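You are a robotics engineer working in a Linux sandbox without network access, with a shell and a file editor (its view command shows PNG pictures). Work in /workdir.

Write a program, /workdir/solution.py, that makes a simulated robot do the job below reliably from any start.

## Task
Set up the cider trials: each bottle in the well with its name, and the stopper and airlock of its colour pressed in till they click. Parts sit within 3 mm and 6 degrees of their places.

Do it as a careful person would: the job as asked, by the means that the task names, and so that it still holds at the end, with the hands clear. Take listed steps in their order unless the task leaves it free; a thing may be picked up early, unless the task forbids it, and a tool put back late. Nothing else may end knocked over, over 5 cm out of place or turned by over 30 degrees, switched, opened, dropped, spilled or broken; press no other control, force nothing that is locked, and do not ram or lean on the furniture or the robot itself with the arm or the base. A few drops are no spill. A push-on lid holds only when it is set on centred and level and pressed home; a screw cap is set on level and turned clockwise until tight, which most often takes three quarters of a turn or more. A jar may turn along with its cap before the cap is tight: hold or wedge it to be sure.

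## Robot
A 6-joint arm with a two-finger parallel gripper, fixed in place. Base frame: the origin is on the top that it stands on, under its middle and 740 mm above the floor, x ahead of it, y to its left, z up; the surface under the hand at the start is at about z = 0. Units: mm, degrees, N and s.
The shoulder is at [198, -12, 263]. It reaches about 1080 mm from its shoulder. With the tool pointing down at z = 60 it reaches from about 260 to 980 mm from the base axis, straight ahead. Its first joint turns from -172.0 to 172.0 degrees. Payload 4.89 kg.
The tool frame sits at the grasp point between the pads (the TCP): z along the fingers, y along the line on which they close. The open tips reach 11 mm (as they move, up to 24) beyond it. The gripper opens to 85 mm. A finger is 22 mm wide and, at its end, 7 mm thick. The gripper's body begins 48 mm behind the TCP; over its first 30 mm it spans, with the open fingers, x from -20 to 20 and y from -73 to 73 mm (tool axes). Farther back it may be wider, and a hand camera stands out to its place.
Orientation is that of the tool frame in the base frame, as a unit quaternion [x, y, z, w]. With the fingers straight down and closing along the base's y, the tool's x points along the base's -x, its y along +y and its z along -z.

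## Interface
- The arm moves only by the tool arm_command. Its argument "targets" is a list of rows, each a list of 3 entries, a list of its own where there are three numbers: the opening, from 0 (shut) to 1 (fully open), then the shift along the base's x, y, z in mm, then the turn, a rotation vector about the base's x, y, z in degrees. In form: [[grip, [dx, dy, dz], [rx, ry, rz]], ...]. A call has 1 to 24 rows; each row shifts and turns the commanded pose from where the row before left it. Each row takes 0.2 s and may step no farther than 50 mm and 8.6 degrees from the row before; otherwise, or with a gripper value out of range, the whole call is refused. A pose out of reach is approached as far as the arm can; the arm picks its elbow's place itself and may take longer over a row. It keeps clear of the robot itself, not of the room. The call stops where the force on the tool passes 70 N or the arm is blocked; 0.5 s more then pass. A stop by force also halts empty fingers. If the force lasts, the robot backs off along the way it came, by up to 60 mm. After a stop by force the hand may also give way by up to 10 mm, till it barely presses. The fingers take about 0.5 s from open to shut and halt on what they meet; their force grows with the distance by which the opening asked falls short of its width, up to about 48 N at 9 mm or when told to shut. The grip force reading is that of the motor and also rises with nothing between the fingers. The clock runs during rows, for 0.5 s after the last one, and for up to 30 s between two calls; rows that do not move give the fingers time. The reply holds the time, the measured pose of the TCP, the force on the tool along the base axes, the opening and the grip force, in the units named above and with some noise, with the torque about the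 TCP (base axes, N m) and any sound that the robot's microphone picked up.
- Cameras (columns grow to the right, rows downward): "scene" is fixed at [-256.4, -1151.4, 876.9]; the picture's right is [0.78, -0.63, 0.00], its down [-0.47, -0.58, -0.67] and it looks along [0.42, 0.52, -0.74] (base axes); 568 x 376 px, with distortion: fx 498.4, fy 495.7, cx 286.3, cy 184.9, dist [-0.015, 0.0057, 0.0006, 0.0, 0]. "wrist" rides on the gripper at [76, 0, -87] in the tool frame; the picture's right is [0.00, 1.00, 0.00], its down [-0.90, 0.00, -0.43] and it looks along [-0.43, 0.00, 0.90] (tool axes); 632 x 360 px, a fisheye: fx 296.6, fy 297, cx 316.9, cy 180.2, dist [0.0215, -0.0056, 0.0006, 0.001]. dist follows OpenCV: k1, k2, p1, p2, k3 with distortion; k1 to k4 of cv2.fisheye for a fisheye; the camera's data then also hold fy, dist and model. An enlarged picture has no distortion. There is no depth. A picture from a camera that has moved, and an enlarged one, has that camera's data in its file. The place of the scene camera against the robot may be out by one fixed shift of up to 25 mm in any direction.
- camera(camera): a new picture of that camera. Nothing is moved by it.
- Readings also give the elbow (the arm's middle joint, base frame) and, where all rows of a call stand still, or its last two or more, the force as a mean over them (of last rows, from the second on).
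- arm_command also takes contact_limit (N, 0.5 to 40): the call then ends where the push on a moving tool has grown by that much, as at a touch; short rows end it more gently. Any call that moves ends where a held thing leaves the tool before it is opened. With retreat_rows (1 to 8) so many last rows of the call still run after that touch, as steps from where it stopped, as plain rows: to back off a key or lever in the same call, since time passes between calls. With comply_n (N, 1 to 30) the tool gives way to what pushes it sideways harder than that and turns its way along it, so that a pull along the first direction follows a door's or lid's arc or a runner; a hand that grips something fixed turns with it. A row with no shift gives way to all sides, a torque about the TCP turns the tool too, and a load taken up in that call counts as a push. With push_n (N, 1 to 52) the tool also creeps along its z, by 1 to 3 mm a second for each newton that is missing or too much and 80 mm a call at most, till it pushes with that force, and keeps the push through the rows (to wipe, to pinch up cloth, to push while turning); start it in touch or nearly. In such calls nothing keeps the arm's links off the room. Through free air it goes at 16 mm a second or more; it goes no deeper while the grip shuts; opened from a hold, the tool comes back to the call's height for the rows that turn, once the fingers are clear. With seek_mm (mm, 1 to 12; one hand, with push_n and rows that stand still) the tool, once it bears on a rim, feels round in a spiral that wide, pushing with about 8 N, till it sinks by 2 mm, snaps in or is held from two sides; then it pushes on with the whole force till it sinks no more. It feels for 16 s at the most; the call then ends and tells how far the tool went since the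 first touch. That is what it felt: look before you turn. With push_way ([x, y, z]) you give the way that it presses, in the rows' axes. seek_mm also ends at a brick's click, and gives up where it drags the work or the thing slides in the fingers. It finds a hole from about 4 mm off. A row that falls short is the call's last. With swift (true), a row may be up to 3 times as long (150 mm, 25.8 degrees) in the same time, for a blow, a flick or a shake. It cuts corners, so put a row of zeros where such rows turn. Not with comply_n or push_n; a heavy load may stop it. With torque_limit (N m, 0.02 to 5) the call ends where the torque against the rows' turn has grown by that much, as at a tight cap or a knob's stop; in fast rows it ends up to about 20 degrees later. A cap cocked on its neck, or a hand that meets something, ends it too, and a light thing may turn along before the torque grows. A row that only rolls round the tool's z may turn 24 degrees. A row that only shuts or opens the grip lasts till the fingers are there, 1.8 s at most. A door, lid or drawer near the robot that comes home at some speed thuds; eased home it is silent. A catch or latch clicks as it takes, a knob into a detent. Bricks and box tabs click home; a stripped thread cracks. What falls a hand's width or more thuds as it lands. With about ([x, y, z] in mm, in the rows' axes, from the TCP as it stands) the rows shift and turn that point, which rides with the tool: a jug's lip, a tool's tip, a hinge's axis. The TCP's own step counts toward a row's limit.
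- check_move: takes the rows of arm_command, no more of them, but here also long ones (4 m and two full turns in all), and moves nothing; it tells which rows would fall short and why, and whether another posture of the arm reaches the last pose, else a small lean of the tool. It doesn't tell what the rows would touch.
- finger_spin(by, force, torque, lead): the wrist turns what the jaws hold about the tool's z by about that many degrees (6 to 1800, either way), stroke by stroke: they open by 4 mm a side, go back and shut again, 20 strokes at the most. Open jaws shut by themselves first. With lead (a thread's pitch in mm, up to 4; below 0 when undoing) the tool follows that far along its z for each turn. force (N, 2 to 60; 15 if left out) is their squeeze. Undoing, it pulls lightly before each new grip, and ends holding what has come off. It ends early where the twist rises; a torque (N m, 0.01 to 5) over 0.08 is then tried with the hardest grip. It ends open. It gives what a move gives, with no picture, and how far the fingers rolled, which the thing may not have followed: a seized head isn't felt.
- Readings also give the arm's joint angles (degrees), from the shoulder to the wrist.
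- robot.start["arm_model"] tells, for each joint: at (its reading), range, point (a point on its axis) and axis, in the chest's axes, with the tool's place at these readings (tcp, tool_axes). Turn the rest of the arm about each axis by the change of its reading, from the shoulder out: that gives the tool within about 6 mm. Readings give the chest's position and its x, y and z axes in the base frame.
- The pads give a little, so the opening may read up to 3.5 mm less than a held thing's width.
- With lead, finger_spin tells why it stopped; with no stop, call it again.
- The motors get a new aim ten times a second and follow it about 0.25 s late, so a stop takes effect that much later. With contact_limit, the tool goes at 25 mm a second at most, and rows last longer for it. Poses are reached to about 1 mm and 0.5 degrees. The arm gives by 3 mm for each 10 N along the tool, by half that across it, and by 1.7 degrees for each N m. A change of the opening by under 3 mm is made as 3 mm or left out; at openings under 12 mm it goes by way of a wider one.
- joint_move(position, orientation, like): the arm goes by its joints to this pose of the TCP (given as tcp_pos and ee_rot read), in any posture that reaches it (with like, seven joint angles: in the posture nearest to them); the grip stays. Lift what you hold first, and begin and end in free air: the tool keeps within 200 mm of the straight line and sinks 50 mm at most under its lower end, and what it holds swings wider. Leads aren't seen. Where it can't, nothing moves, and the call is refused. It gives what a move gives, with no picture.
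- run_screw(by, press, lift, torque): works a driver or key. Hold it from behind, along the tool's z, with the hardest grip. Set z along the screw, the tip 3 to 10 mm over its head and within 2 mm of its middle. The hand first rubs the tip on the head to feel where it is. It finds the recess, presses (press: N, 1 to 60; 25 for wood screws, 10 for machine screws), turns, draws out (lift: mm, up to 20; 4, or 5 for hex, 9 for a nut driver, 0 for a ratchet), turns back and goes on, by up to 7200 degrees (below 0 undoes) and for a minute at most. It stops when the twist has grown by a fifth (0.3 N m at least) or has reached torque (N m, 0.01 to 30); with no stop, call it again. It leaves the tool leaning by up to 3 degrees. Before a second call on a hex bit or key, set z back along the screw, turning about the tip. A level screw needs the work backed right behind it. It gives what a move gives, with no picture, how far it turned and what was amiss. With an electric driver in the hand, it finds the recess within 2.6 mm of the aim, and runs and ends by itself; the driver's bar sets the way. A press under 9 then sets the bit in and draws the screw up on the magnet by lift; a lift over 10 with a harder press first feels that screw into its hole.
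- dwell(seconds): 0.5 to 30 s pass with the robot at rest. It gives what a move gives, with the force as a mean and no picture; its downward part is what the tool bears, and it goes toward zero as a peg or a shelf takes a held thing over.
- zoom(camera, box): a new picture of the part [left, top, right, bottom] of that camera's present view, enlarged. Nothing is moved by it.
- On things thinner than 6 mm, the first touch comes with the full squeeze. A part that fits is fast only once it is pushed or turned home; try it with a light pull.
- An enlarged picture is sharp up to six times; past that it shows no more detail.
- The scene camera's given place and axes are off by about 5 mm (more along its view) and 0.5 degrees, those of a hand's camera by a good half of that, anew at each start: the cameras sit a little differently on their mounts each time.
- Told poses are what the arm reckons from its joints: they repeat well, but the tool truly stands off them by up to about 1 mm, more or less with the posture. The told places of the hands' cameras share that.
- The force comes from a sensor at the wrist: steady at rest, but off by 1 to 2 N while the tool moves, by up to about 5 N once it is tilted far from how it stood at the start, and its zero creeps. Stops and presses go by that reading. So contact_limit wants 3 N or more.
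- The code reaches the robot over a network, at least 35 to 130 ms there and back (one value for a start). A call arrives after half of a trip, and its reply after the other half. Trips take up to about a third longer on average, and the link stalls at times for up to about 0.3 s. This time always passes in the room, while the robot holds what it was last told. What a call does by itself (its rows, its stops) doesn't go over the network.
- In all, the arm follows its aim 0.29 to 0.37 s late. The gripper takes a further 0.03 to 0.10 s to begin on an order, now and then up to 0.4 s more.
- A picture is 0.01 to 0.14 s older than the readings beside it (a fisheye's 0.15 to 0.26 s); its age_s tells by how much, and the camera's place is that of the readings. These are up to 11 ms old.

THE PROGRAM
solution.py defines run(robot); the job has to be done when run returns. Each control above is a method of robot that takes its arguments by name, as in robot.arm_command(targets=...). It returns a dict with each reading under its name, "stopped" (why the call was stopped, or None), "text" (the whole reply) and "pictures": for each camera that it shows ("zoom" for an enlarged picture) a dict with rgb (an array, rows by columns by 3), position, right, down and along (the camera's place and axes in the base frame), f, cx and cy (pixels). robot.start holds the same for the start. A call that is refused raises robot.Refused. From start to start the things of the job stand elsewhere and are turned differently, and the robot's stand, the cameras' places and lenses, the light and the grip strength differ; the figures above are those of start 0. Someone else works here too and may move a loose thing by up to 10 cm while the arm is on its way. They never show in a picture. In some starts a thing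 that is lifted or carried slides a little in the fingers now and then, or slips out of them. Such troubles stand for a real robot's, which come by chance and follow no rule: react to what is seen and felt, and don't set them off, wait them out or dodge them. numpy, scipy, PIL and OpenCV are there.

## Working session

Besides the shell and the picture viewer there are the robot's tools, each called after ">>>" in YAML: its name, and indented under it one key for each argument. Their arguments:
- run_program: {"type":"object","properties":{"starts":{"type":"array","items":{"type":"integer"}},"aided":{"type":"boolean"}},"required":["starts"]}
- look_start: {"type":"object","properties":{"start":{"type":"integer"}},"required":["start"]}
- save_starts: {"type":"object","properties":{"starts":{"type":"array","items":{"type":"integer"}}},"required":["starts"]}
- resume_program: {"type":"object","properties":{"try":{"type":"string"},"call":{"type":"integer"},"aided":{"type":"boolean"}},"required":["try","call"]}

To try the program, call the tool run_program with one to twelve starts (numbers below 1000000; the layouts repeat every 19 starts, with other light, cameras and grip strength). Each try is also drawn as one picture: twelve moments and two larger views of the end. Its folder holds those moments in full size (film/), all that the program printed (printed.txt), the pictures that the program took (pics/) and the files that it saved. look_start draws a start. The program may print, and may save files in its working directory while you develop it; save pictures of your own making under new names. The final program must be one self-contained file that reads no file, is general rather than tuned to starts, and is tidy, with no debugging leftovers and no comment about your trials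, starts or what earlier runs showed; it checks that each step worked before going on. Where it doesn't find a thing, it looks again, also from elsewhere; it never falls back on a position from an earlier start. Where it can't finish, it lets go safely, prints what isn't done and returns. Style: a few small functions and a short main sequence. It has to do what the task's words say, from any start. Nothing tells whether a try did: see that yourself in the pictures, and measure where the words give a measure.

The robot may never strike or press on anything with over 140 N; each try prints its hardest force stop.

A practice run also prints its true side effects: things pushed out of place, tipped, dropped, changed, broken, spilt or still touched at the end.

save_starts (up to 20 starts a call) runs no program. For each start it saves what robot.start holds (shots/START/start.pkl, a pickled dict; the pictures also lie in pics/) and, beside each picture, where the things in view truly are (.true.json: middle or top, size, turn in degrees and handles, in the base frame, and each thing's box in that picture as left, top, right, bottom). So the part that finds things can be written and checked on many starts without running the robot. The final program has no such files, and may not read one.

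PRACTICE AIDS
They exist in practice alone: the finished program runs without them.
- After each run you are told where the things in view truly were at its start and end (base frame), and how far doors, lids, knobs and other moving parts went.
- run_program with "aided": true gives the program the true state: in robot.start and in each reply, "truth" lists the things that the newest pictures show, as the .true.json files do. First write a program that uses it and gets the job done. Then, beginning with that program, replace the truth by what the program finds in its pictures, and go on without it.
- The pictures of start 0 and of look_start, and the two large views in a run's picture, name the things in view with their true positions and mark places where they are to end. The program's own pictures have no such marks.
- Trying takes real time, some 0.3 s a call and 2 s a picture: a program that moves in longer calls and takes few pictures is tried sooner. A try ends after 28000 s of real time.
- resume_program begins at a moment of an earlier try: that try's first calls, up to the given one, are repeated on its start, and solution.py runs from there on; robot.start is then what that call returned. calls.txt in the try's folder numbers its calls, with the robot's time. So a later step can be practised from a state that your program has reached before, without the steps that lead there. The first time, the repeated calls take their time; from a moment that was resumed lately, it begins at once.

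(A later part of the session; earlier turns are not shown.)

```bash
cd /workdir && wc -l src/*.py && cat src/g_job.py
```

```text
  387 src/a_model.py
  278 src/b_vision.py
  174 src/c_fit.py
  113 src/d_arm.py
  114 src/e_plan.py
  153 src/f_look.py
  312 src/g_job.py
 1531 total


# ---------------------------------------------------------------- handling a part

TOUCH, HARDEST_PRESS = 8.0, 56.0
TRIES = 9       # goes at one part before it is given up


def backed(tool, distance=BACK_OFF):
    return shifted(tool, -distance * tool[:3, 2])


def near(part, home, proud=6.0):
    offset = part.centre - home.centre
    return np.hypot(*offset[:2]) < 6 and -6 < offset[2] < proud and angle(part.axis, home.axis) < 9


def sight_part(bench, part, spread=(5, 5, 1)):
    """Measures a resting part from where the hand is; gives it and the share of its outline that was seen."""
    view = bench.view(part.centre, part.kind.half_length + 30)
    lean = 0.3 if angle(part.axis, UP) < 1 else 4
    return fit_part(part, [view], bench.world, (*spread, lean, lean, lean), 7, shifted(np.eye(4), part.centre))


def pick(bench, part, grasp):
    """Checks from just before it that the part is there, takes it and lifts it."""
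    arm = bench.arm
    arm.set_jaws(grasp.opening)
    bench.go([inverse(backed(grasp.tool))])
    seen, support = sight_part(bench, part)
    if support < 0.4 or np.linalg.norm(seen.centre - part.centre) > 7:
        raise Trouble("it is no longer where it was")
    tool = bench.note(seen).pose @ np.linalg.inv(part.pose) @ grasp.tool
    arm.settle(backed(tool))
    arm.move(tool, contact_limit=TOUCH)
    short = np.linalg.norm(difference(arm.pose, tool)[:3])
    held = seen.at(np.linalg.inv(arm.pose) @ seen.pose)
    if short < 3:
        arm.set_jaws(grasp.width - part.kind.squeeze)
    if short >= 3 or not -8 < arm.width - grasp.width < 4 or arm.grip < 3:
        arm.set_jaws(grasp.opening)
        arm.move(backed(tool), 20)
        raise Trouble("the fingers didn't get hold of it")
    held.pose[1, 3] = 0
    bench.held, bench.held_width, bench.world = held, grasp.width, bench.world.changed(drop=[part])
    if not arm.move(shifted(arm.pose, (part.kind.entry + HOVER) * UP), 15):
        raise Trouble("it didn't come up with the hand")


def measure_held(bench, view):
    """Finds how the part sits in the fingers; it may have slid and swung between the pads."""
    def fit(shift, swing, spread):
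        start = tool @ shifted(turned((0, swing, 0)), shift) @ held.pose
        return fit_outline([view], outline, start, bench.world, spread, 6, tool @ shifted(np.eye(4), (0, 0, 12)))

    tool, held, width = bench.arm.pose, bench.held, bench.arm.width
    outline = partial(pinched_outline, held, tool, min(width / bench.held_width, 1) if held.kind is STOPPER else 1)
    pose, support = fit((0, 0, 0), 0, (2, 2, 1.5, 1, 4, 1))
    if support < 0.6 or np.abs(difference(tool @ held.pose, pose)).max() > 3:
        tries = [fit((x, 0, z), swing, (6, 2, 6, 1, 12, 1)) for x, z, swing in grid((-6, 0, 6), (0, 7), (-15, 0, 15))]
        slid = max(tries, key=lambda pair: pair[1])
        if slid[1] > max(0.55, 0.22 + 0.78 * support):
            pose, support = slid
    if support < 0.2 or bench.arm.grip < 3:
        raise Trouble("it isn't seen in the fingers")
    if support > 0.42:
        bench.held = held.at(np.linalg.inv(tool) @ pose)


def measure_seat(bench, view, target):
    """The target, shifted to where the picture shows the well, the bottle's mouth or the stopper; and how well."""
    world = bench.world.changed(add=[bench.in_hand()])
    if target.kind is BOTTLE:
        before = world.fixtures["rack"]
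        after, support = fit_fixture("rack", before, [view], world, 5, spread=(2, 2, 0.5, 0.1, 0.1, 0.2))
    else:
        seat = world.parts[KINDS[KINDS.index(target.kind) - 1], target.colour]
        before = seat.pose
        after, support = fit_outline([view], partial(part_outline, seat), before, world.changed(drop=[seat]),
                                     (2, 2, 0.5, 0.4, 0.4, 0.1), 5)
    shift = apply(after @ np.linalg.inv(before), target.centre[None])[0] - target.centre
    return target.at(shifted(target.pose, shift * (1, 1, 0) * (support > 0.3))), support


def hover(bench, target):
    """Brings the held part over the target; gives the grasp with which it is to be let go there."""
    grasp = access(bench.world, target, np.linalg.inv(bench.held.pose)[None], bench.held_width, -2.5)[0]
    if grasp.cost == np.inf:
        raise Trouble("there is no room for the hand there")
    bench.go([inverse(shifted(grasp.tool, (target.kind.entry + HOVER) * UP))])
    return grasp


def tool_for(bench, target):
    """The tool's pose, turned as little as may be, that puts the held part at the target."""
    return frame(target.centre, target.axis, bench.in_hand().pose[:3, 0]) @ np.linalg.inv(bench.held.pose)


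def sight_seat(bench, target):
    """From one picture of the held part and its seat: the tool's pose at the seat, and how well that was seen."""
    below, radius = {BOTTLE: (72, 170), STOPPER: (18, 48), AIRLOCK: (20, 85)}[target.kind]
    view = bench.view(bench.in_hand().centre - below * UP, radius)
    measure_held(bench, view)
    seat, support = measure_seat(bench, view, target)
    return tool_for(bench, seat), support


def aim(bench, target):
    """Lines the held part up with its seat, looking again from lower down if need be; gives the tool's pose there."""
    arm, entry = bench.arm, target.kind.entry
    tool, support = sight_seat(bench, target)
    arm.settle(shifted(tool, (entry + HOVER) * UP))
    if support < 0.5:
        arm.move(shifted(tool, (entry + 10) * UP), contact_limit=TOUCH)
        tool, _ = max((tool, support), sight_seat(bench, target), key=lambda pair: pair[1])
        arm.settle(shifted(tool, (entry + 12) * UP))
    return tool


def enter(arm, tool):
    """Lowers the part into its seat, feeling round if it meets the rim; tells whether it went in."""
    arm.move(shifted(tool, -9 * UP), contact_limit=TOUCH)
    if arm.pose[2, 3] - tool[2, 3] > 5.5:
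        arm.send(np.repeat(STILL, 3, 0), push_n=14, seek_mm=5, push_way=[0, 0, -1])
    left = difference(tool, arm.pose)
    return -7 < left[2] < 5.5 and np.hypot(*left[:2]) < 6.5


def press(arm):
    """Pushes down step by step till there is a click or the force is high, then eases off."""
    clicks, start, rest, steps = arm.clicks, arm.pose[2, 3], arm.force[2], 0
    while arm.clicks == clicks and steps < 12 and arm.force[2] - rest < HARDEST_PRESS - TOUCH:
        steps += 1
        if not arm.send(np.array([[0, 0, -2.0, 0, 0, 0]])):
            return
    arm.send(split(np.array([0, 0, 2.0 * steps - (start - arm.pose[2, 3]) + 1, 0, 0, 0]), 6))


def release(bench, opening):
    """Opens the fingers and draws them back the way they point."""
    arm, part = bench.arm, bench.in_hand()
    arm.set_jaws(opening)
    bench.held = None
    arm.move(backed(arm.pose), 20)
    return part


def stands_in_seat(bench, home):
    sight_seat(bench, home)
    return near(bench.in_hand(), home, 8)


def insert(bench, home):
    """Puts the held part into its seat and presses it; tells whether it clicked, if it has to."""
    arm, clicks, opening = bench.arm, bench.arm.clicks, bench.arm.opening
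    for _ in range(3):
        grasp = hover(bench, home)
        entered = enter(arm, aim(bench, home))
        if entered and home.kind is not BOTTLE and arm.clicks == clicks:
            arm.set_jaws(0)
            press(arm)
        fast = entered if home.kind is BOTTLE else arm.clicks > clicks
        if fast or entered and stands_in_seat(bench, home):
            release(bench, grasp.opening)
            bench.note(home)
            return fast
        arm.opening = opening
        arm.move(shifted(arm.pose, HOVER * UP), 15)
    raise Trouble("it doesn't go in")


def press_from_above(bench, part, home):
    """Presses a part that stands in its seat with the shut fingertips; tells whether it is fast."""
    arm = bench.arm
    tips = frame((part.kind.half_length + TIP) * UP, -UP)
    tool = access(bench.world, part, tips[None], 0)[0].tool
    bench.go([inverse(backed(tool, HOVER))])
    arm.set_jaws(0)
    arm.settle(backed(tool, 10))
    arm.move(backed(tool, -8), contact_limit=TOUCH)
    clicks = arm.clicks
    press(arm)
    proud = arm.pose[2, 3] - (home.pose @ tips)[2, 3]
    arm.move(backed(tool, HOVER), 15)
    arm.set_jaws(FULL_OPENING / 2)
    return arm.clicks > clicks or abs(proud) < 3


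def put_down(bench, target):
    grasp = hover(bench, target)
    part = bench.in_hand()
    measure_held(bench, bench.view(part.centre, part.kind.half_length + 25))
    tool = tool_for(bench, target)
    bench.arm.settle(shifted(tool, HOVER * UP))
    bench.arm.move(shifted(tool, -4 * UP), contact_limit=5)
    bench.note(release(bench, grasp.opening))


def set_aside(bench, part, most_tilt=180):
    """Moves a part to a clear patch of the table, where it can be taken anew; tells whether that was possible."""
    places = [place for place in spare_places(bench.world, part) if angle(place.axis, UP) < most_tilt]
    _, grasp, target = best_transfer(bench.world, part, places)
    if grasp is not None:
        pick(bench, part, grasp)
        put_down(bench, target)
    return grasp is not None


def shove(bench, part):
    """Pushes a part that the open fingers can't get round with the shut fingertips."""
    arm = bench.arm
    tool, way = best_shove(bench.world, part)
    arm.set_jaws(0)
    bench.go([inverse(shifted(tool, BACK_OFF * UP))])
    if arm.move(tool, contact_limit=TOUCH):
        arm.move(shifted(tool, way), contact_limit=TOUCH)
    bench.note(part.at(shifted(part.pose, (arm.pose - tool)[:3, 3] * (0.8, 0.8, 0))))
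    arm.move(shifted(arm.pose, BACK_OFF * UP), 20)
    arm.set_jaws(FULL_OPENING / 2)


def let_go(bench):
    """After trouble: sets down what is still in the fingers, on a clear patch or else right below."""
    arm = bench.arm
    if bench.held is not None and arm.grip > 3 and arm.width > 12:
        in_part, opening = np.linalg.inv(bench.held.pose)[None], arm.width + 12
        places = spare_places(bench.world, bench.held)
        try:
            put_down(bench, min(places, key=lambda place: access(bench.world, place, in_part, bench.held_width, -2.5)[0].cost))
        except Trouble:
            arm.move(shifted(arm.pose, -arm.pose[2, 3] * UP), contact_limit=5)
            bench.note(release(bench, opening))
    bench.held = None


# ---------------------------------------------------------------- the job

def is_home(bench, home):
    seen, support = sight_part(bench, home)
    return support > 0.35 and near(seen, home)


def make_room(bench, part):
    """Moves a part that can't be taken home from where it lies, or else the neighbour that is in the way."""
    neighbours = [other for other in bench.loose_parts() if other is not part and other.distance(part.surface()).min() < 35]
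    if not set_aside(bench, part) and not any(set_aside(bench, locate(bench, *other.key)) for other in neighbours):
        shove(bench, part)


def install(bench, kind, colour):
    """One go at bringing a part home; tells whether it is there now."""
    home = bench.world.home(kind, colour)
    part = locate(bench, kind, colour)
    if near(part, home, 6 if kind is BOTTLE else kind.entry):
        return kind is BOTTLE or press_from_above(bench, part, home) and is_home(bench, home)
    for other in bench.loose_parts():
        if other is not part and home.distance(other.surface()).min() < 3:
            make_room(bench, locate(bench, *other.key))
            return False
    if kind is STOPPER and angle(part.axis, UP) > 45 and bench.tries[part.key] < TRIES - 2 and set_aside(bench, part, 1):
        return False
    _, grasp, _ = best_transfer(bench.world, part, [home])
    if grasp is None:
        make_room(bench, part)
        return False
    pick(bench, part, grasp)
    return insert(bench, home) and is_home(bench, home)


def next_part(bench):
    """What to try next: kind by kind, the farthest first, and what has failed after the others."""
    ready = [(kind, colour) for index, kind in enumerate(KINDS) for colour in COLOURS
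             if (kind, colour) not in bench.done and bench.tries[kind, colour] < TRIES
             and all((below, colour) in bench.done for below in KINDS[:index])]
    return min(ready, default=None,
               key=lambda key: (KINDS.index(key[0]), bench.tries[key], -np.linalg.norm(bench.world.home(*key).centre)))


def check_rack(bench):
    """Looks at the rack from in front; what is not seen at home there counts as not done."""
    rack = bench.world.fixtures["rack"]
    bench.face(apply(rack, np.array([[0, 0, 230.0]])), 330, wanted=rack[:3, :3] @ (0, -1, 1), right=-rack[:3, 0])
    for colour in COLOURS:
        for kind in reversed(KINDS):
            if (kind, colour) in bench.done and is_home(bench, bench.world.home(kind, colour)):
                break
            bench.done.discard((kind, colour))


def work(bench):
    while key := next_part(bench):
        bench.tries[key] += 1
        try:
            if install(bench, *key):
                bench.done.add(bench.note(bench.world.home(*key)).key)
        except Trouble as trouble:
            print(f"{key[1]} {key[0].name}: {trouble}")
            let_go(bench)


def run(robot):
    bench = Bench(robot)
    try:
        first_survey(bench)
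        while next_part(bench):
            work(bench)
            check_rack(bench)
    except Trouble as trouble:
        print(f"Stopped: {trouble}")
    for kind, colour in itertools.product(KINDS, COLOURS):
        if (kind, colour) not in bench.done:
            print(f"Not done: the {colour} {kind.name} is not home.")
```

```bash
cd /workdir && cat dev/ctx.sh; dev/ctx.sh 019_start1 'forearm leant' 22 14 | cut -c1-260
```

```text
#!/bin/bash
# usage: ctx.sh run pattern before after
grep -v '^ (\|^$' /workdir/runs/$1/trace.txt | grep -B${3:-6} -A${4:-2} -- "$2" | cut -c1-190
[238 432s] install green airlock done=True
[243 439s] find_part yellow airlock 0.87 err[-0.8 -0.8  0.4] tilt89/89 
[243 439s] best_transfer yellow airlock c30 w31+16 phi-90 tilt3 
[246 448s] sight_part yellow airlock moved[-0.5 -0.3  1. ] sup0.93 err[-1.3 -1.1  1.4] tilt89/89 
[248 453s]     cmd {'contact_limit': 8.0} [129.7, -516.2, 34.7] F [0.4, 0.5, 0.2] w 47.2 0.0   
[250 456s] pick w31.9 g49.8 F[ 0.5  0.4 -1. ] 
[252 466s] hover c17 
[253 466s]   held [-1.3 -0.2 -0.9  0.  -0.8  0.1] sup0.85 w31.6 g50.1  err[-1.6 -0.7  0.4] tilt1/0
[253 466s] measure_seat [0. 0. 0.] sup0.00 
[255 469s]     cmd {'contact_limit': 8.0} [238.7, -507.3, 214.8] F [-2.4, 4.5, -5.6] w 31.6 49.8   
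[256 469s]   held [-0.1 -0.3 -0.1 -0.  -2.1  0.2] sup0.77 w31.6 g49.8  err[-2.4 -0.8  0.7] tilt2/1
[256 469s] measure_seat [0.5 1.5 0. ] sup0.75 
[260 474s]     cmd {'contact_limit': 8.0} [239.4, -506.2, 203.9] F [-3.0, 4.2, -4.4] w 31.6 49.4  stopped in row 1: TOUCH 
[261 482s]     cmd {'push_n': 14, 'seek_mm': 5, 'push_way': [0, 0, -1]} [236.8, -506.6, 188.0] F [-2.7, 4.1, -1.7] w 31.6 49.3  stopped in row 3: it sank and bears again, or is held from two
[261 482s] enter True left[-2.3 -0.4  2.2] F[-2.9  4.2  1.2] 
[267 488s]     cmd {} [237.7, -506.3, 186.0] F [-0.3, 3.9, 27.5] w 31.6 49.6 snap  
[270 492s] insert True 
[271 492s] sight_part yellow airlock moved[2.7 3.  0.1] sup0.77 err[0.5 0.8 0.3] tilt0/0 
[271 492s] install yellow airlock done=True
[276 502s] find_part red airlock 0.89 err[-1.1 -1.2  0.4] tilt89/89 
[276 502s] best_transfer red airlock c33 w31+16 phi50 tilt39 
[279 509s] sight_part red airlock moved[0.1 0.3 0.3] sup0.84 err[-1.  -0.9  0.7] tilt89/89 
[282 515s]     cmd {'contact_limit': 8.0} [368.6, -455.9, 34.8] F [0.1, 0.5, -1.6] w 47.2 0.0   the forearm leant on something, up to 21 N
[283 516s]     cmd {} [368.5, -455.8, 35.0] F [0.2, 0.5, -1.7] w 31.6 50.1   the forearm leant on something, up to 24 N
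[284 518s]     cmd {} [368.0, -454.3, 80.3] F [0.2, 0.9, -2.5] w 31.6 50.1   the forearm leant on something, up to 23 N
[284 518s] pick w31.6 g50.1 F[ 0.2  0.9 -2.5] 
[285 523s] hover c10 
[286 523s]   held [ 0.5 -0.9  0.9 -0.3 -0.5  0.4] sup0.85 w31.6 g50.1  err[-1.2  0.4 -0.7] tilt1/0
[286 523s] measure_seat [1.2 2.6 0. ] sup0.72 
[290 529s]     cmd {'contact_limit': 8.0} [258.7, -391.6, 201.3] F [0.8, 0.7, 4.9] w 31.6 49.7  stopped in row 2: TOUCH 
[290 529s] enter True left[ 0.1 -0.6  0.4] F[0.8 0.7 4.9] 
[298 537s]     cmd {} [258.5, -391.1, 198.9] F [-0.5, 1.8, 35.9] w 31.6 50.2 snap  
[301 542s] insert True 
[302 542s] sight_part red airlock moved[ 0.4 -1.1 -2. ] sup0.76 err[-1.8 -3.3 -1.6] tilt0/0 
[302 542s] install red airlock done=True
[304 547s] sight_part red airlock moved[ 0.7  1.6 -0.2] sup0.50 err[-1.5 -0.6  0.2] tilt0/0 
[305 547s] sight_part yellow airlock moved[-0.5  1.1 -0.1] sup0.72 err[-2.7 -1.1  0.2] tilt0/0 
[306 547s] sight_part green airlock moved[ 0.   1.1 -0.3] sup0.49 err[-1.2 -1.  -0.1] tilt0/0 
[306 547s] check_rack 9 
```

```bash
cd /workdir && cat src/a_model.py
```

```text
"""Set up the cider trials: bottles into their wells, then the stoppers, then the airlocks.

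Every part is a solid of revolution.  It is found by its colour and outline in pictures of the
hand camera, taken with a grasp that suits both its place and its seat, measured again in the
fingers, and put in by touch.  Units are mm, degrees and N; poses are 4 x 4 matrices.
"""
import copy
import itertools
from collections import Counter
from dataclasses import dataclass, replace
from functools import lru_cache, partial

import cv2
import numpy as np
from scipy.spatial.transform import Rotation

# ---------------------------------------------------------------- the things of the job

COLOURS = ("red", "yellow", "green")
UP = np.array([0.0, 0.0, 1.0])

RACK_TOP, WELL_FLOOR, WELL_RADIUS, RIM_RADIUS = 36.0, 8.0, 29.0, 34.0
WELLS = (-90.0, 0.0, 90.0)
PLATE_OFFSET, PLATE_HALF, PLATE_TOP = -53.0, (36.0, 13.0), 36.3
BOARD_HALF, BOARD_TOP = (85.0, 50.0), 6.0
BOSSES = [(x, *boss) for x in (-55.0, 0.0, 55.0)       # x, y, height, radius, radius of its hole
          for boss in ((25.0, 26.0, 12.0, 4.7), (-28.0, 12.0, 13.0, 9.5))]
LEAFLET_HALF_WIDTH, LEAFLET_HEIGHT, LEAFLET_LEAN, LEAFLET_DEPTH = 210.0, 265.0, 134.0, 195.0


@dataclass(frozen=True)
class Kind:
    """A solid of revolution, measured along its axis from its middle."""
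    name: str
    pieces: tuple       # convex pieces from the bottom up: (is coloured, (height, radius), ...)
    hole: tuple         # (height, radius) of the dark opening in its top, if it has one
    holds: tuple        # stretches by which it can be pinched: (radius, from height, to height)
    squeeze: float      # by how much the jaws close past its width to carry it
    seat: float         # height of its middle above the table when it is home
    entry: float        # how far it goes into its seat

    @property
    def rings(self):
        return np.array([ring for piece in self.pieces for ring in piece[1:]])

    @property
    def half_length(self):
        return self.rings[-1, 0]


BOTTLE = Kind("bottle",
              ((False, (-67.5, 26), (-65.5, 28), (-57.5, 28)),
               (True, (-57.5, 28.1), (6.5, 28.1)),
               (False, (6.5, 28), (14, 28), (27, 24), (42, 12.8)),
               (False, (42, 12.7), (59.5, 12.7)),
               (False, (59.5, 14.2), (66.5, 14.2), (67.5, 13.2))),
              hole=(66.5, 9.0), holds=((14.2, 59.5, 66.5), (28.1, -40, 10)), squeeze=28.0, seat=75.5, entry=28.0)
STOPPER = Kind("stopper",
               ((True, (-13, 7.5), (-9, 8.6), (1, 8.9)),
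                (True, (1, 14.2), (12, 14.2), (13, 13.2))),
               hole=(11.5, 4.1), holds=((14.2, 1, 12), (8.9, -12, 1)), squeeze=6.0, seat=142.0, entry=14.0)
AIRLOCK = Kind("airlock",
               ((True, (-42, 2.7), (-40.5, 3.85), (-24, 3.85)),
                (True, (-24, 7), (-16, 15.5), (30, 15.5)),
                (True, (30, 16.9), (40, 16.9), (42, 15.3))),
               hole=(), holds=((15.5, -16, 29), (16.9, 30, 40)), squeeze=8.0, seat=179.0, entry=18.0)
KINDS = (BOTTLE, STOPPER, AIRLOCK)


class Trouble(Exception):
    """A step did not work out."""


# ---------------------------------------------------------------- geometry

def unit(v):
    return v / np.maximum(np.linalg.norm(v, axis=-1, keepdims=True), 1e-9)


def angle(a, b):
    return np.degrees(np.arccos(np.clip(np.sum(unit(a) * unit(b), -1), -1, 1)))


def heading(degrees):
    a = np.radians(degrees)
    return np.stack([np.cos(a), np.sin(a), np.zeros_like(a)], -1)


def frame(origin, z, x=(0.8, 0.6, 0.001)):
    """The pose with this origin and z axis whose x axis is nearest to x."""
    origin, z, x = np.broadcast_arrays(origin, unit(np.asarray(z, float)), x)
    y = unit(np.cross(z, x))
    pose = np.zeros(z.shape[:-1] + (4, 4))
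    pose[..., :3, :] = np.stack([np.cross(y, z), y, z, origin], -1)
    pose[..., 3, 3] = 1
    return pose


def turned(rotvec):
    pose = np.tile(np.eye(4), np.shape(rotvec)[:-1] + (1, 1))
    pose[..., :3, :3] = Rotation.from_rotvec(rotvec, degrees=True).as_matrix()
    return pose


def shifted(pose, shift):
    shift = np.asarray(shift, float)
    moved = pose + np.zeros(shift.shape[:-1] + (1, 1))
    moved[..., :3, 3] += shift
    return moved


def apply(pose, points):
    return points @ np.swapaxes(pose[..., :3, :3], -1, -2) + pose[..., None, :3, 3]


def grid(*axes):
    return np.stack(np.meshgrid(*axes, indexing="ij"), -1).reshape(-1, len(axes)).astype(float)


def circle(radius, centre, count=16):
    return radius * heading(np.arange(count) * 360 / count) + centre


@lru_cache
def piece_points(piece):
    return np.vstack([circle(radius, height * UP, 48) for height, radius in piece[1:]])


def box_distance(points, low, high):
    out = np.maximum(np.subtract(low, points), points - high)
    return np.linalg.norm(np.maximum(out, 0), axis=-1) + np.minimum(out.max(-1), 0)


def round_distance(height, radial, rings):
    """Distance to a convex solid of revolution, from cylinder coordinates."""
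    heights, radii = np.transpose(rings)
    along = np.maximum(heights[0] - height, height - heights[-1])
    across = radial - np.interp(height, heights, radii)
    return np.hypot(np.maximum(along, 0), np.maximum(across, 0)) + np.minimum(np.maximum(along, across), 0)


@dataclass(frozen=True, eq=False)
class Part:
    """A bottle, stopper or airlock; the z axis of its pose points from its foot to its top."""
    kind: Kind
    colour: str
    pose: np.ndarray

    def __str__(self):
        return f"{self.colour} {self.kind.name}"

    @property
    def key(self):
        return self.kind, self.colour

    @property
    def centre(self):
        return self.pose[:3, 3]

    @property
    def axis(self):
        return self.pose[:3, 2]

    def at(self, pose):
        return replace(self, pose=pose)

    def surface(self):
        heights = np.linspace(-1, 1, int(self.kind.half_length / 6) + 2) * self.kind.half_length
        radii = np.interp(heights, *self.kind.rings.T)
        return apply(self.pose, np.vstack([circle(r, h * UP, 8) for h, r in zip(heights, radii)]))

    def distance(self, points):
        offset = points - self.centre
        span = np.linalg.norm(offset, axis=-1)
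        distance = span - self.kind.half_length - 8
        near = distance < 80
        height = offset[near] @ self.axis
        radial = np.sqrt(np.maximum(span[near] ** 2 - height ** 2, 0))
        distance[near] = np.min([round_distance(height, radial, p[1:]) for p in self.kind.pieces], 0)
        return distance


def room_distance(p):
    """The wall, its shelf and the corner where the jars are kept, in the frame of the screwed-down rack."""
    shelf = box_distance(p, (-1500, 285, 600), (-180, 500, 930))
    jars = box_distance(p, (-900, 280, -50), (-385, 500, 130))
    return np.minimum.reduce([420 - p[..., 1], shelf, jars])


def rack_distance(p):
    block = box_distance(p, (-135, -70, -50), (135, 45, RACK_TOP))
    flange = box_distance(p, (-150, -70, -50), (150, 45, 6))
    from_well = np.hypot(np.min([abs(p[..., 0] - x) for x in WELLS], 0), p[..., 1])
    well = np.minimum(WELL_RADIUS - from_well, p[..., 2] - WELL_FLOOR)
    return np.minimum.reduce([np.maximum(block, well), flange, room_distance(p)])


def board_distance(p):
    distance = box_distance(p, (*np.negative(BOARD_HALF), -50), (*BOARD_HALF, BOARD_TOP))
    near = distance < 60
    bosses = [round_distance(p[near, 2], np.hypot(p[near, 0] - x, p[near, 1] - y), ((-50, radius), (top, radius)))
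              for x, y, top, radius, _ in BOSSES]
    distance[near] = np.min([distance[near], *bosses], 0)
    return distance


def leaflet_distance(p):
    """The leaflet leans back towards +y from its front edge."""
    face = (p[..., 2] * LEAFLET_LEAN - p[..., 1] * LEAFLET_HEIGHT) / np.hypot(LEAFLET_LEAN, LEAFLET_HEIGHT)
    box = box_distance(p, (-LEAFLET_HALF_WIDTH, 0, -50), (LEAFLET_HALF_WIDTH, LEAFLET_DEPTH, LEAFLET_HEIGHT))
    return np.maximum(face, box) - 4


def plinth_distance(p):
    return box_distance(p, (-135, -240, -50), (150, 115, 100))


def stand_distance(p):
    return np.minimum(plinth_distance(p), np.hypot(p[..., 0] + 85, p[..., 1] + 175) - 38)


SHAPES = {"rack": rack_distance, "board": board_distance, "leaflet": leaflet_distance}


@dataclass(frozen=True)
class World:
    """What is known to stand on the table."""
    fixtures: dict      # poses by name
    parts: dict         # parts by key
    wells: dict         # place of each colour's well along the rack
    floor: float = 0.0

    def home(self, kind, colour):
        well = apply(self.fixtures["rack"], np.array([[self.wells[colour], 0, kind.seat]]))[0]
        return Part(kind, colour, frame(well, UP))

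    def changed(self, add=(), drop=()):
        parts = {**self.parts, **{part.key: part for part in add}}
        gone = [part.key for part in drop]
        return replace(self, parts={key: part for key, part in parts.items() if key not in gone})

    def distance(self, points):
        distance = np.minimum(points[..., 2] - self.floor, stand_distance(points))
        for name, pose in self.fixtures.items():
            distance = np.minimum(distance, SHAPES[name]((points - pose[:3, 3]) @ pose[:3, :3]))
        for part in self.parts.values():
            distance = np.minimum(distance, part.distance(points))
        return distance

    def hides(self, points, eye):
        """Whether something stands between the eye and each of the points."""
        steps = np.array([5, 10, 16, 24, 33, 45, 60, 80, 100, 125, 150, 180, 210, 240])[:, None]
        sight = (eye - points)[..., None, :]
        reach = np.minimum(steps, np.linalg.norm(sight, axis=-1, keepdims=True))
        return (self.distance(points[..., None, :] + reach * unit(sight)) < 0).any(-1)


# ---------------------------------------------------------------- the arm's shape and reach

SHOULDER = np.array([60.0, 0.0, 263.0])
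UPPER_ARM, FOREARM, SIDE_OFFSET, WRIST_LINK, TOOL_LENGTH = 425.0, 392.0, 134.0, 100.0, 242.0
JOINT_RANGE = np.array([[-165, -60, 8, -60, 20, -170], [165, 108, 157, 255, 140, 170]], float)
CAMERA = frame(np.array([76.0, 0.0, -87.0]), (-0.43, 0.0, 0.903), (0.0, 1.0, 0.0))
TIP, FULL_OPENING = 24.0, 85.0
CRUISE_HEIGHT, LIFTS = 130.0, (0, 40, 80, 125, 175, 230, 300)


def forward(joints):
    """The tool's pose, and the arm as balls (centres, radii), for these joint angles."""
    q = np.radians(np.moveaxis(joints, -1, 0))[..., None]
    out = heading(joints[..., 0])
    side = np.cross(UP, out)
    pitch = q[1] + q[2] - q[3]
    elbow = SHOULDER + UPPER_ARM * (np.sin(q[1]) * out + np.cos(q[1]) * UP)
    wrist = elbow + FOREARM * (np.sin(q[1] + q[2]) * out + np.cos(q[1] + q[2]) * UP)
    link = np.cos(pitch) * out - np.sin(pitch) * UP
    z = np.cos(q[4]) * side + np.sin(q[4]) * np.cross(side, link)
    x = -np.cos(q[5]) * link - np.sin(q[5]) * np.cross(z, link)
    knee = wrist + SIDE_OFFSET * side
    hub = knee + WRIST_LINK * link
    balls = [(elbow + (wrist - elbow) * t + 7 * side, 42) for t in np.linspace(0.1, 1, 10)]
    balls += [(elbow + y * side, 60) for y in (15, 80, 145)]
    balls += [(elbow + (SHOULDER - elbow) * t + 138 * side, 56) for t in (0.15, 0.3, 0.45)]
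    balls += [(wrist - 12 * side, 46), (wrist + 65 * side, 44), (knee - 18 * link, 48), (knee + 45 * link, 44),
              (hub - 18 * z, 48), (hub + 45 * z, 44)]
    centres, radii = zip(*balls)
    return frame(hub + TOOL_LENGTH * z, z, x), np.stack(centres, -2), np.array(radii, float)


def inverse(pose):
    """The joint angles for tool poses, in the posture that the arm starts in; NaN if out of reach."""
    x, y, z, tcp = np.moveaxis(pose[..., :3, :], -1, 0)
    hub = tcp - TOOL_LENGTH * z - SHOULDER
    with np.errstate(invalid="ignore"):
        pan = np.arctan2(hub[..., 1], hub[..., 0]) - np.arcsin(SIDE_OFFSET / np.hypot(hub[..., 0], hub[..., 1]))
        out = heading(np.degrees(pan))
        pitch = np.arctan2(-np.sum(z * out, -1), -z[..., 2])
        link = np.cos(pitch)[..., None] * out - np.sin(pitch)[..., None] * UP
        wrist = hub - WRIST_LINK * link
        ahead, height = np.sum(wrist * out, -1), wrist[..., 2]
        bend = np.arccos((ahead ** 2 + height ** 2 - UPPER_ARM ** 2 - FOREARM ** 2) / (2 * UPPER_ARM * FOREARM))
        lift = np.arctan2(ahead, height) - np.arctan2(FOREARM * np.sin(bend), UPPER_ARM + FOREARM * np.cos(bend))
        swing = np.arccos(np.sum(z * np.cross(UP, out), -1))
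    roll = np.arctan2(np.sum(y * link, -1), -np.sum(x * link, -1))
    joints = np.degrees(np.stack([pan, lift, bend, lift + bend - pitch, swing, roll], -1))
    valid = np.all((joints > JOINT_RANGE[0]) & (joints < JOINT_RANGE[1]), -1) & (ahead > 140)
    return np.where(valid[..., None], joints, np.nan)


def tip_reach(opening):
    return np.interp(opening, (28, 42, 56, FULL_OPENING), (TIP, 23, 20.5, 11))


def hand_balls(opening):
    """The hand as rows of (x, y, z, radius) in the tool frame, a margin included for its bulk."""
    inner, tip = opening / 2, tip_reach(opening)
    finger = np.vstack([grid((-11, -4, 4, 11), (inner, inner + 7.5), tip - np.array([0, 8, 18, 28, 37]), [0]),
                        grid((-7, 7), [inner + 13], tip - np.array([6, 18, 30]), [0]),
                        grid((-6, 6), [inner + 15], [tip - 48], [15]),
                        [[0, inner / 2 + 38, -48, 15], [0, inner / 5 + 52, -70, 15], [0, 20, -72, 26]]])
    body = [[82, 0, -97, 28], [55, 0, -112, 14], [0, 0, -105, 42], [0, 0, -135, 42], [0, 0, -165, 44],
            [-38, 0, -92, 20], [-38, 0, -115, 20]]
    return np.vstack([body, finger, finger * (1, -1, 1, 1)])


def finger_hulls(opening):
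    """Corners of the convex bodies by which the hand blocks its camera's view."""
    inner, tip = opening / 2, tip_reach(opening)
    pad = np.vstack([grid((-12, 12), (inner - 0.7, inner + 9), (tip + 1, tip - 40)),
                     grid((-9, 9), [inner + 16], (tip - 4, tip - 40))])
    links = np.vstack([grid((-21, 21), (inner - 2, inner + 30), [tip - 38]), grid((-21, 21), (4, inner / 2 + 55), [-55])])
    palm = grid((-21, 21), (0, 30), (-47, -55))
    return [body * (1, side, 1) for body in (pad, links, palm) for side in (-1, 1)]


def clearance(world, joints, opening, held=None):
    """Least gap between the world and the arm, the hand and what it holds; -inf where out of reach."""
    gaps = np.full(joints.shape[:-1], -np.inf)
    valid = ~np.isnan(joints[..., 0])
    tool, centres, radii = forward(joints[valid])
    balls = hand_balls(opening)
    if held is not None:
        balls = np.vstack([balls, np.pad(held.surface(), ((0, 0), (0, 1)))])
    hand = apply(tool, balls[:, :3])
    camera_to_forearm = np.linalg.norm(hand[:, :1] - centres[:, :10], axis=-1).min(-1) - 75
    links = np.minimum(world.distance(centres) - 6, plinth_distance(centres) - 35) - radii
    gaps[valid] = np.minimum.reduce([(world.distance(hand) - balls[:, 3]).min(-1), camera_to_forearm, links.min(-1)])
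    return gaps


def raised(joints, lift):
    """The posture with the hand higher by about this much, leaning as before."""
    pose = forward(joints)[0]
    inward = unit((SHOULDER - pose[:3, 3]) * (1, 1, 0))
    options = inverse(shifted(pose, lift * UP + np.outer((0, 25, 50, 100, 160, -50, -100), inward)))
    return next((q for q in options if not np.isnan(q[0])), joints)


def detours(world, start, goal, opening, held, margin):
    """Free postures beside the straight way from start to goal, the nearest first."""
    random = np.random.default_rng(0)
    postures = np.linspace(start, goal, 500) + random.normal(size=(500, 6)) * (18, 20, 28, 40, 25, 20)
    postures = inverse(forward(postures)[0])
    postures = postures[clearance(world, postures, opening, held) > margin + 8]
    return postures[np.argsort(sum(np.linalg.norm(postures - end, axis=1) for end in (start, goal)))[:60]]


def find_route(world, start, goal, opening, held=None):
    """Postures from start to goal with free ways between them, above loose things if possible; or None."""
    def free(a, b, floor=0):
        way = np.linspace(a, b, int(np.abs(b - a).max() / 1.5) + 2)
        from_ends = np.abs(way[:, None] - (start, goal)).max(-1)
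        least, above = np.minimum((ends - 3 + from_ends).min(1), margin), replace(world, floor=floor)
        return all(np.all(clearance(above, way[::n], opening, held) >= least[::n]) for n in (8, 1))

    ends = clearance(world, np.array([start, goal]), opening, held)
    for floor, margin in ((CRUISE_HEIGHT if held is None else RACK_TOP, 22), (0, 22), (0, 8)):
        ups, downs = ([q for q in (raised(end, lift) for lift in LIFTS) if free(q, q, floor) and free(end, q)][:5]
                      for end in (start, goal))
        for up, down in itertools.product(ups, downs):
            if free(up, down, floor):
                return [start, up, down, goal]
        for middle in detours(world, ups[-1], downs[-1], opening, held, margin) if ups and downs else ():
            up, down = (next((q for q in side[::-2] if free(q, middle, floor)), None) for side in (ups, downs))
            if up is not None and down is not None:
                return [start, up, middle, down, goal]
    return None
```

```bash
cd /workdir && ls runs/019_start1 runs/019_start1/film | head -60; sed -n 275,290p runs/019_start1/calls.txt | cut -c1-400; grep -n "leant" -r runs/*/trace.txt | cut -c1-220 | head -30; cat dev/trace.py
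```

```text
runs/019_start1:
calls.txt
d030_sight.pkl
d038_held.pkl
d043_sight.pkl
d051_sight.pkl
d057_held.pkl
d064_sight.pkl
d072_sight.pkl
d079_held.pkl
d084_sight.pkl
d092_sight.pkl
d100_held.pkl
d114_sight.pkl
d122_sight.pkl
d136_sight.pkl
d142_held.pkl
d148_sight.pkl
d166_sight.pkl
d172_held.pkl
d185_sight.pkl
d191_held.pkl
d203_sight.pkl
d211_sight.pkl
d219_held.pkl
d224_held.pkl
d238_sight.pkl
d246_sight.pkl
d253_held.pkl
d256_held.pkl
d271_sight.pkl
d279_sight.pkl
d286_held.pkl
d302_sight.pkl
d304_sight.pkl
d305_sight.pkl
d306_sight.pkl
film
film.png
pics
printed.txt
solution.py
trace.txt
v030_sight.jpg
v038_held.jpg
v043_sight.jpg
v051_sight.jpg
v057_held.jpg
v064_sight.jpg
v072_sight.jpg
v079_held.jpg
v084_sight.jpg
v089_around.jpg
v092_sight.jpg
v100_held.jpg
v114_sight.jpg
v122_sight.jpg
v136_sight.jpg
v142_held.jpg
v148_sight.jpg
275 501.8 s zoom
276 501.9 s zoom
277 505.5 s arm_command
278 508.9 s arm_command
279 509.0 s zoom
280 510.3 s arm_command
281 511.4 s arm_command
282 514.6 s arm_command
283 516.1 s arm_command
284 517.9 s arm_command
285 522.7 s arm_command
286 522.8 s zoom
287 524.1 s arm_command
288 525.3 s arm_command
289 526.4 s arm_command
290 529.4 s arm_command
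runs/016_start3/trace.txt:149:[254 509s]     cmd {} [493.3, -6.0, 490.3] F [-1.6, 0.0, 0.1] w 41.5 0.0  stopped in row 17: the arm was blocked the wrist leant on something, up to 59 N
runs/016_start3/trace.txt:153:[255 510s]     cmd {} [490.9, -5.8, 490.0] F [-1.4, -0.6, 0.2] w 41.5 0.1  stopped in row 2: the arm was blocked (hand on something outside) the wrist leant on something, up to 55 N
runs/016_start3/trace.txt:157:[256 514s]     cmd {} [608.8, -517.0, 233.0] F [-0.4, 0.1, 0.5] w 41.5 0.0   the wrist leant on something, up to 25 N
runs/019_start1/trace.txt:168:[282 515s]     cmd {'contact_limit': 8.0} [368.6, -455.9, 34.8] F [0.1, 0.5, -1.6] w 47.2 0.0   the forearm leant on something, up to 21 N
runs/019_start1/trace.txt:169:[283 516s]     cmd {} [368.5, -455.8, 35.0] F [0.2, 0.5, -1.7] w 31.6 50.1   the forearm leant on something, up to 24 N
runs/019_start1/trace.txt:170:[284 518s]     cmd {} [368.0, -454.3, 80.3] F [0.2, 0.9, -2.5] w 31.6 50.1   the forearm leant on something, up to 23 N


# ---- development tracing (not part of the program)
import pickle as _pk, time as _tm, traceback as _tb
np.set_printoptions(precision=1,suppress=True,linewidth=200)
_NAMES={'red bottle':'sweet cider bottle','yellow bottle':'dry cider bottle','green bottle':'perry bottle'}
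_truth={}; _log=open('trace.txt','w'); _fits=[]; _state={'n':0,'clock':0}
def _p(*a): print(f"[{_state['n']} {_state['clock']:.0f}s]",*a,file=_log,flush=True)
def _tr(part):
    t=_truth.get(_NAMES.get(str(part),str(part)))
    return f" err{part.centre-t['centre']} tilt{angle(part.axis,UP):.0f}/{t['tilt']}" if t else f' at{part.centre} tilt{angle(part.axis,UP):.0f}'
class _Spy:
    def __init__(s,r): s._r=r; s.start=r.start; s.Refused=r.Refused
    def __getattr__(s,k):
        def f(**kw):
            r=getattr(s._r,k)(**kw); _state['n']+=1; _state['clock']=r.get('clock',_state['clock'])
            _truth.update({t['name']:t for t in r.get('truth',[])})
            if k=='arm_command':
                o={a:b for a,b in kw.items() if a!='targets'}; small=len(kw['targets'])<=3 and max(np.abs(t[1]).max() for t in kw['targets'])<7
                if o or r['stopped'] or r.get('heard') or 'leant' in r['text'] or 'out of reach' in r['text'] or (small and np.linalg.norm(r['contact_force'])>44):
                    _p('    cmd',o,r['tcp_pos'],'F',r['contact_force'],'w',r['gripper_width'],r['grasp_force'],r.get('heard') or '',(r['stopped'] or '')[:90].replace('the force on the tool changed by as much as was asked','TOUCH').split(';')[0], ' | '.join(l[:160] for l in r['text'].split('\n') if any(w in l for w in ('leant','out of reach','first touch'))))
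            return r
        return f
def _wrap(name,show):
    f=globals()[name]
    def g(*a,**k):
        t=_tm.process_time()
        try: r=f(*a,**k)
        except Trouble as e: _p(name,'TROUBLE',e); raise
        _p(name,show(r,*a),f'({_tm.process_time()-t:.1f}s)' if _tm.process_time()-t>3 else ''); return r
    globals()[name]=g
def _snap(tag,view,parts=(),extra=()):
    im=view.rgb.copy()
    for st in [part_outline(p,p.pose,view) for p in parts]+list(extra):
        for _,P,_ in st:
            for u in view.project(P[view.shows(P)]): cv2.circle(im,(int(u[0]*16),int(u[1]*16)),14,(0,255,255),-1,cv2.LINE_AA,4)
    cv2.imwrite(f"v{_state['n']:03d}_{tag}.jpg",im[:,:,::-1])
_last={}
_view=Bench.view
def _v(s,*a): _last['view']=_view(s,*a); return _last['view']
Bench.view=_v
_pic=Arm.picture
def _pi(s,*a):
    p=_pic(s,*a); _last['pic']=p; return p
Arm.picture=_pi
def _dump(tag,bench,**k):
    W=bench.world; P=lambda p:(p.kind.name,p.colour,p.pose) if isinstance(p,Part) else p
    pic=dict(_last['pic']); pic['rgb']=cv2.imencode('.png',pic['rgb'])[1]
    _pk.dump(dict(pic=pic,wood=bench.wood,mount=bench.mount,fixtures=W.fixtures,wells=W.wells,parts=[P(p) for p in W.parts.values()],held=P(bench.held),tool=bench.arm.pose,width=bench.arm.width,truth=dict(_truth),**{a:P(b) for a,b in k.items()}),open(f"d{_state['n']:03d}_{tag}.pkl",'wb'))
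_mh=measure_held
def measure_held(bench,view):
    _dump('held',bench); h0=bench.held; r=None
    try: _mh(bench,view)
    finally:
        d=difference(h0.pose,bench.held.pose); sup=fit_part(bench.in_hand(),[view],bench.world,(.1,)*6,2)[1]
        _p('  held',d,f'sup{sup:.2f} w{bench.arm.width} g{bench.arm.grip}',_tr(bench.in_hand())); _snap('held',view,[bench.in_hand()])
_fp=fit_outline
def fit_outline(*a,**k):
    r=_fp(*a,**k); _last['sup']=r[1]; return r
_wrap('measure_seat',lambda r,b,v,t:f"{r[0].centre-t.centre} sup{r[1]:.2f}")
_wrap('sight_part',lambda r,b,p,*a:(_snap('sight',_last['view'],[r[0]]),_dump('sight',b,part=p),f'{p} moved{r[0].centre-p.centre} sup{r[1]:.2f}'+_tr(r[0]))[2])
_wrap('find_part',lambda r,k,c,*a:f'{c} {k.name} {r[1]:.2f}'+(_tr(r[0]) if r[0] else ''))
_hm=has_moved
def has_moved(p,v,w):
    _last['sup']=1; r=_hm(p,v,w)
    if _last['sup']<.35: _p('  has_moved',p,r,round(_last['sup'],2),_tr(p)); _snap('around',v,[p])
    return r
def _bt(r,w,p,t):
    if r[1] is None: return f'{p} NONE'
    G=np.linalg.inv(p.pose)@r[1].tool
    return f'{p} c{r[0]:.0f} w{r[1].width:.0f}+{r[1].opening-r[1].width:.0f} phi{angle(G[:3,2],-UP)*np.sign(-G[2,0]+1e-9):.0f} tilt{angle(r[1].tool[:3,2],-UP):.0f}'+(' ASIDE' if r[2].centre[2]<70 else '')
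_wrap('best_transfer',_bt)
_wrap('pick',lambda r,b,*a:f'w{b.arm.width} g{b.arm.grip} F{b.arm.force}')
_wrap('enter',lambda r,a,t:f'{r} left{(a.pose-t)[:3,3]} F{a.force}')
_wrap('insert',lambda r,*a:r); _wrap('put_down',lambda r,*a:''); _wrap('let_go',lambda r,*a:''); _wrap('survey',lambda r,*a:'')
_wrap('press_from_above',lambda r,*a:r); _wrap('shove',lambda r,*a:''); _wrap('stands_in_seat',lambda r,*a:r); _wrap('check_rack',lambda r,b:len(b.done)); _wrap('hover',lambda r,*a:f'c{r.cost:.0f}')
_wrap('measure_rack',lambda r,b,w:f"sup{_last['sup']:.2f} {b.world.fixtures['rack'][:3,3]} {difference(np.eye(4),b.mount)} {b.world.wells}")
_wrap('install',lambda r,b,k,c:f'{c} {k.name} done={r}\n')
_run=run
def run(robot):
    try: _run(_Spy(robot))
    except Exception: _p(_tb.format_exc()); raise
    print('calls',_state['n'],'clock',_state['clock'],'cpu',round(_tm.process_time()))
```

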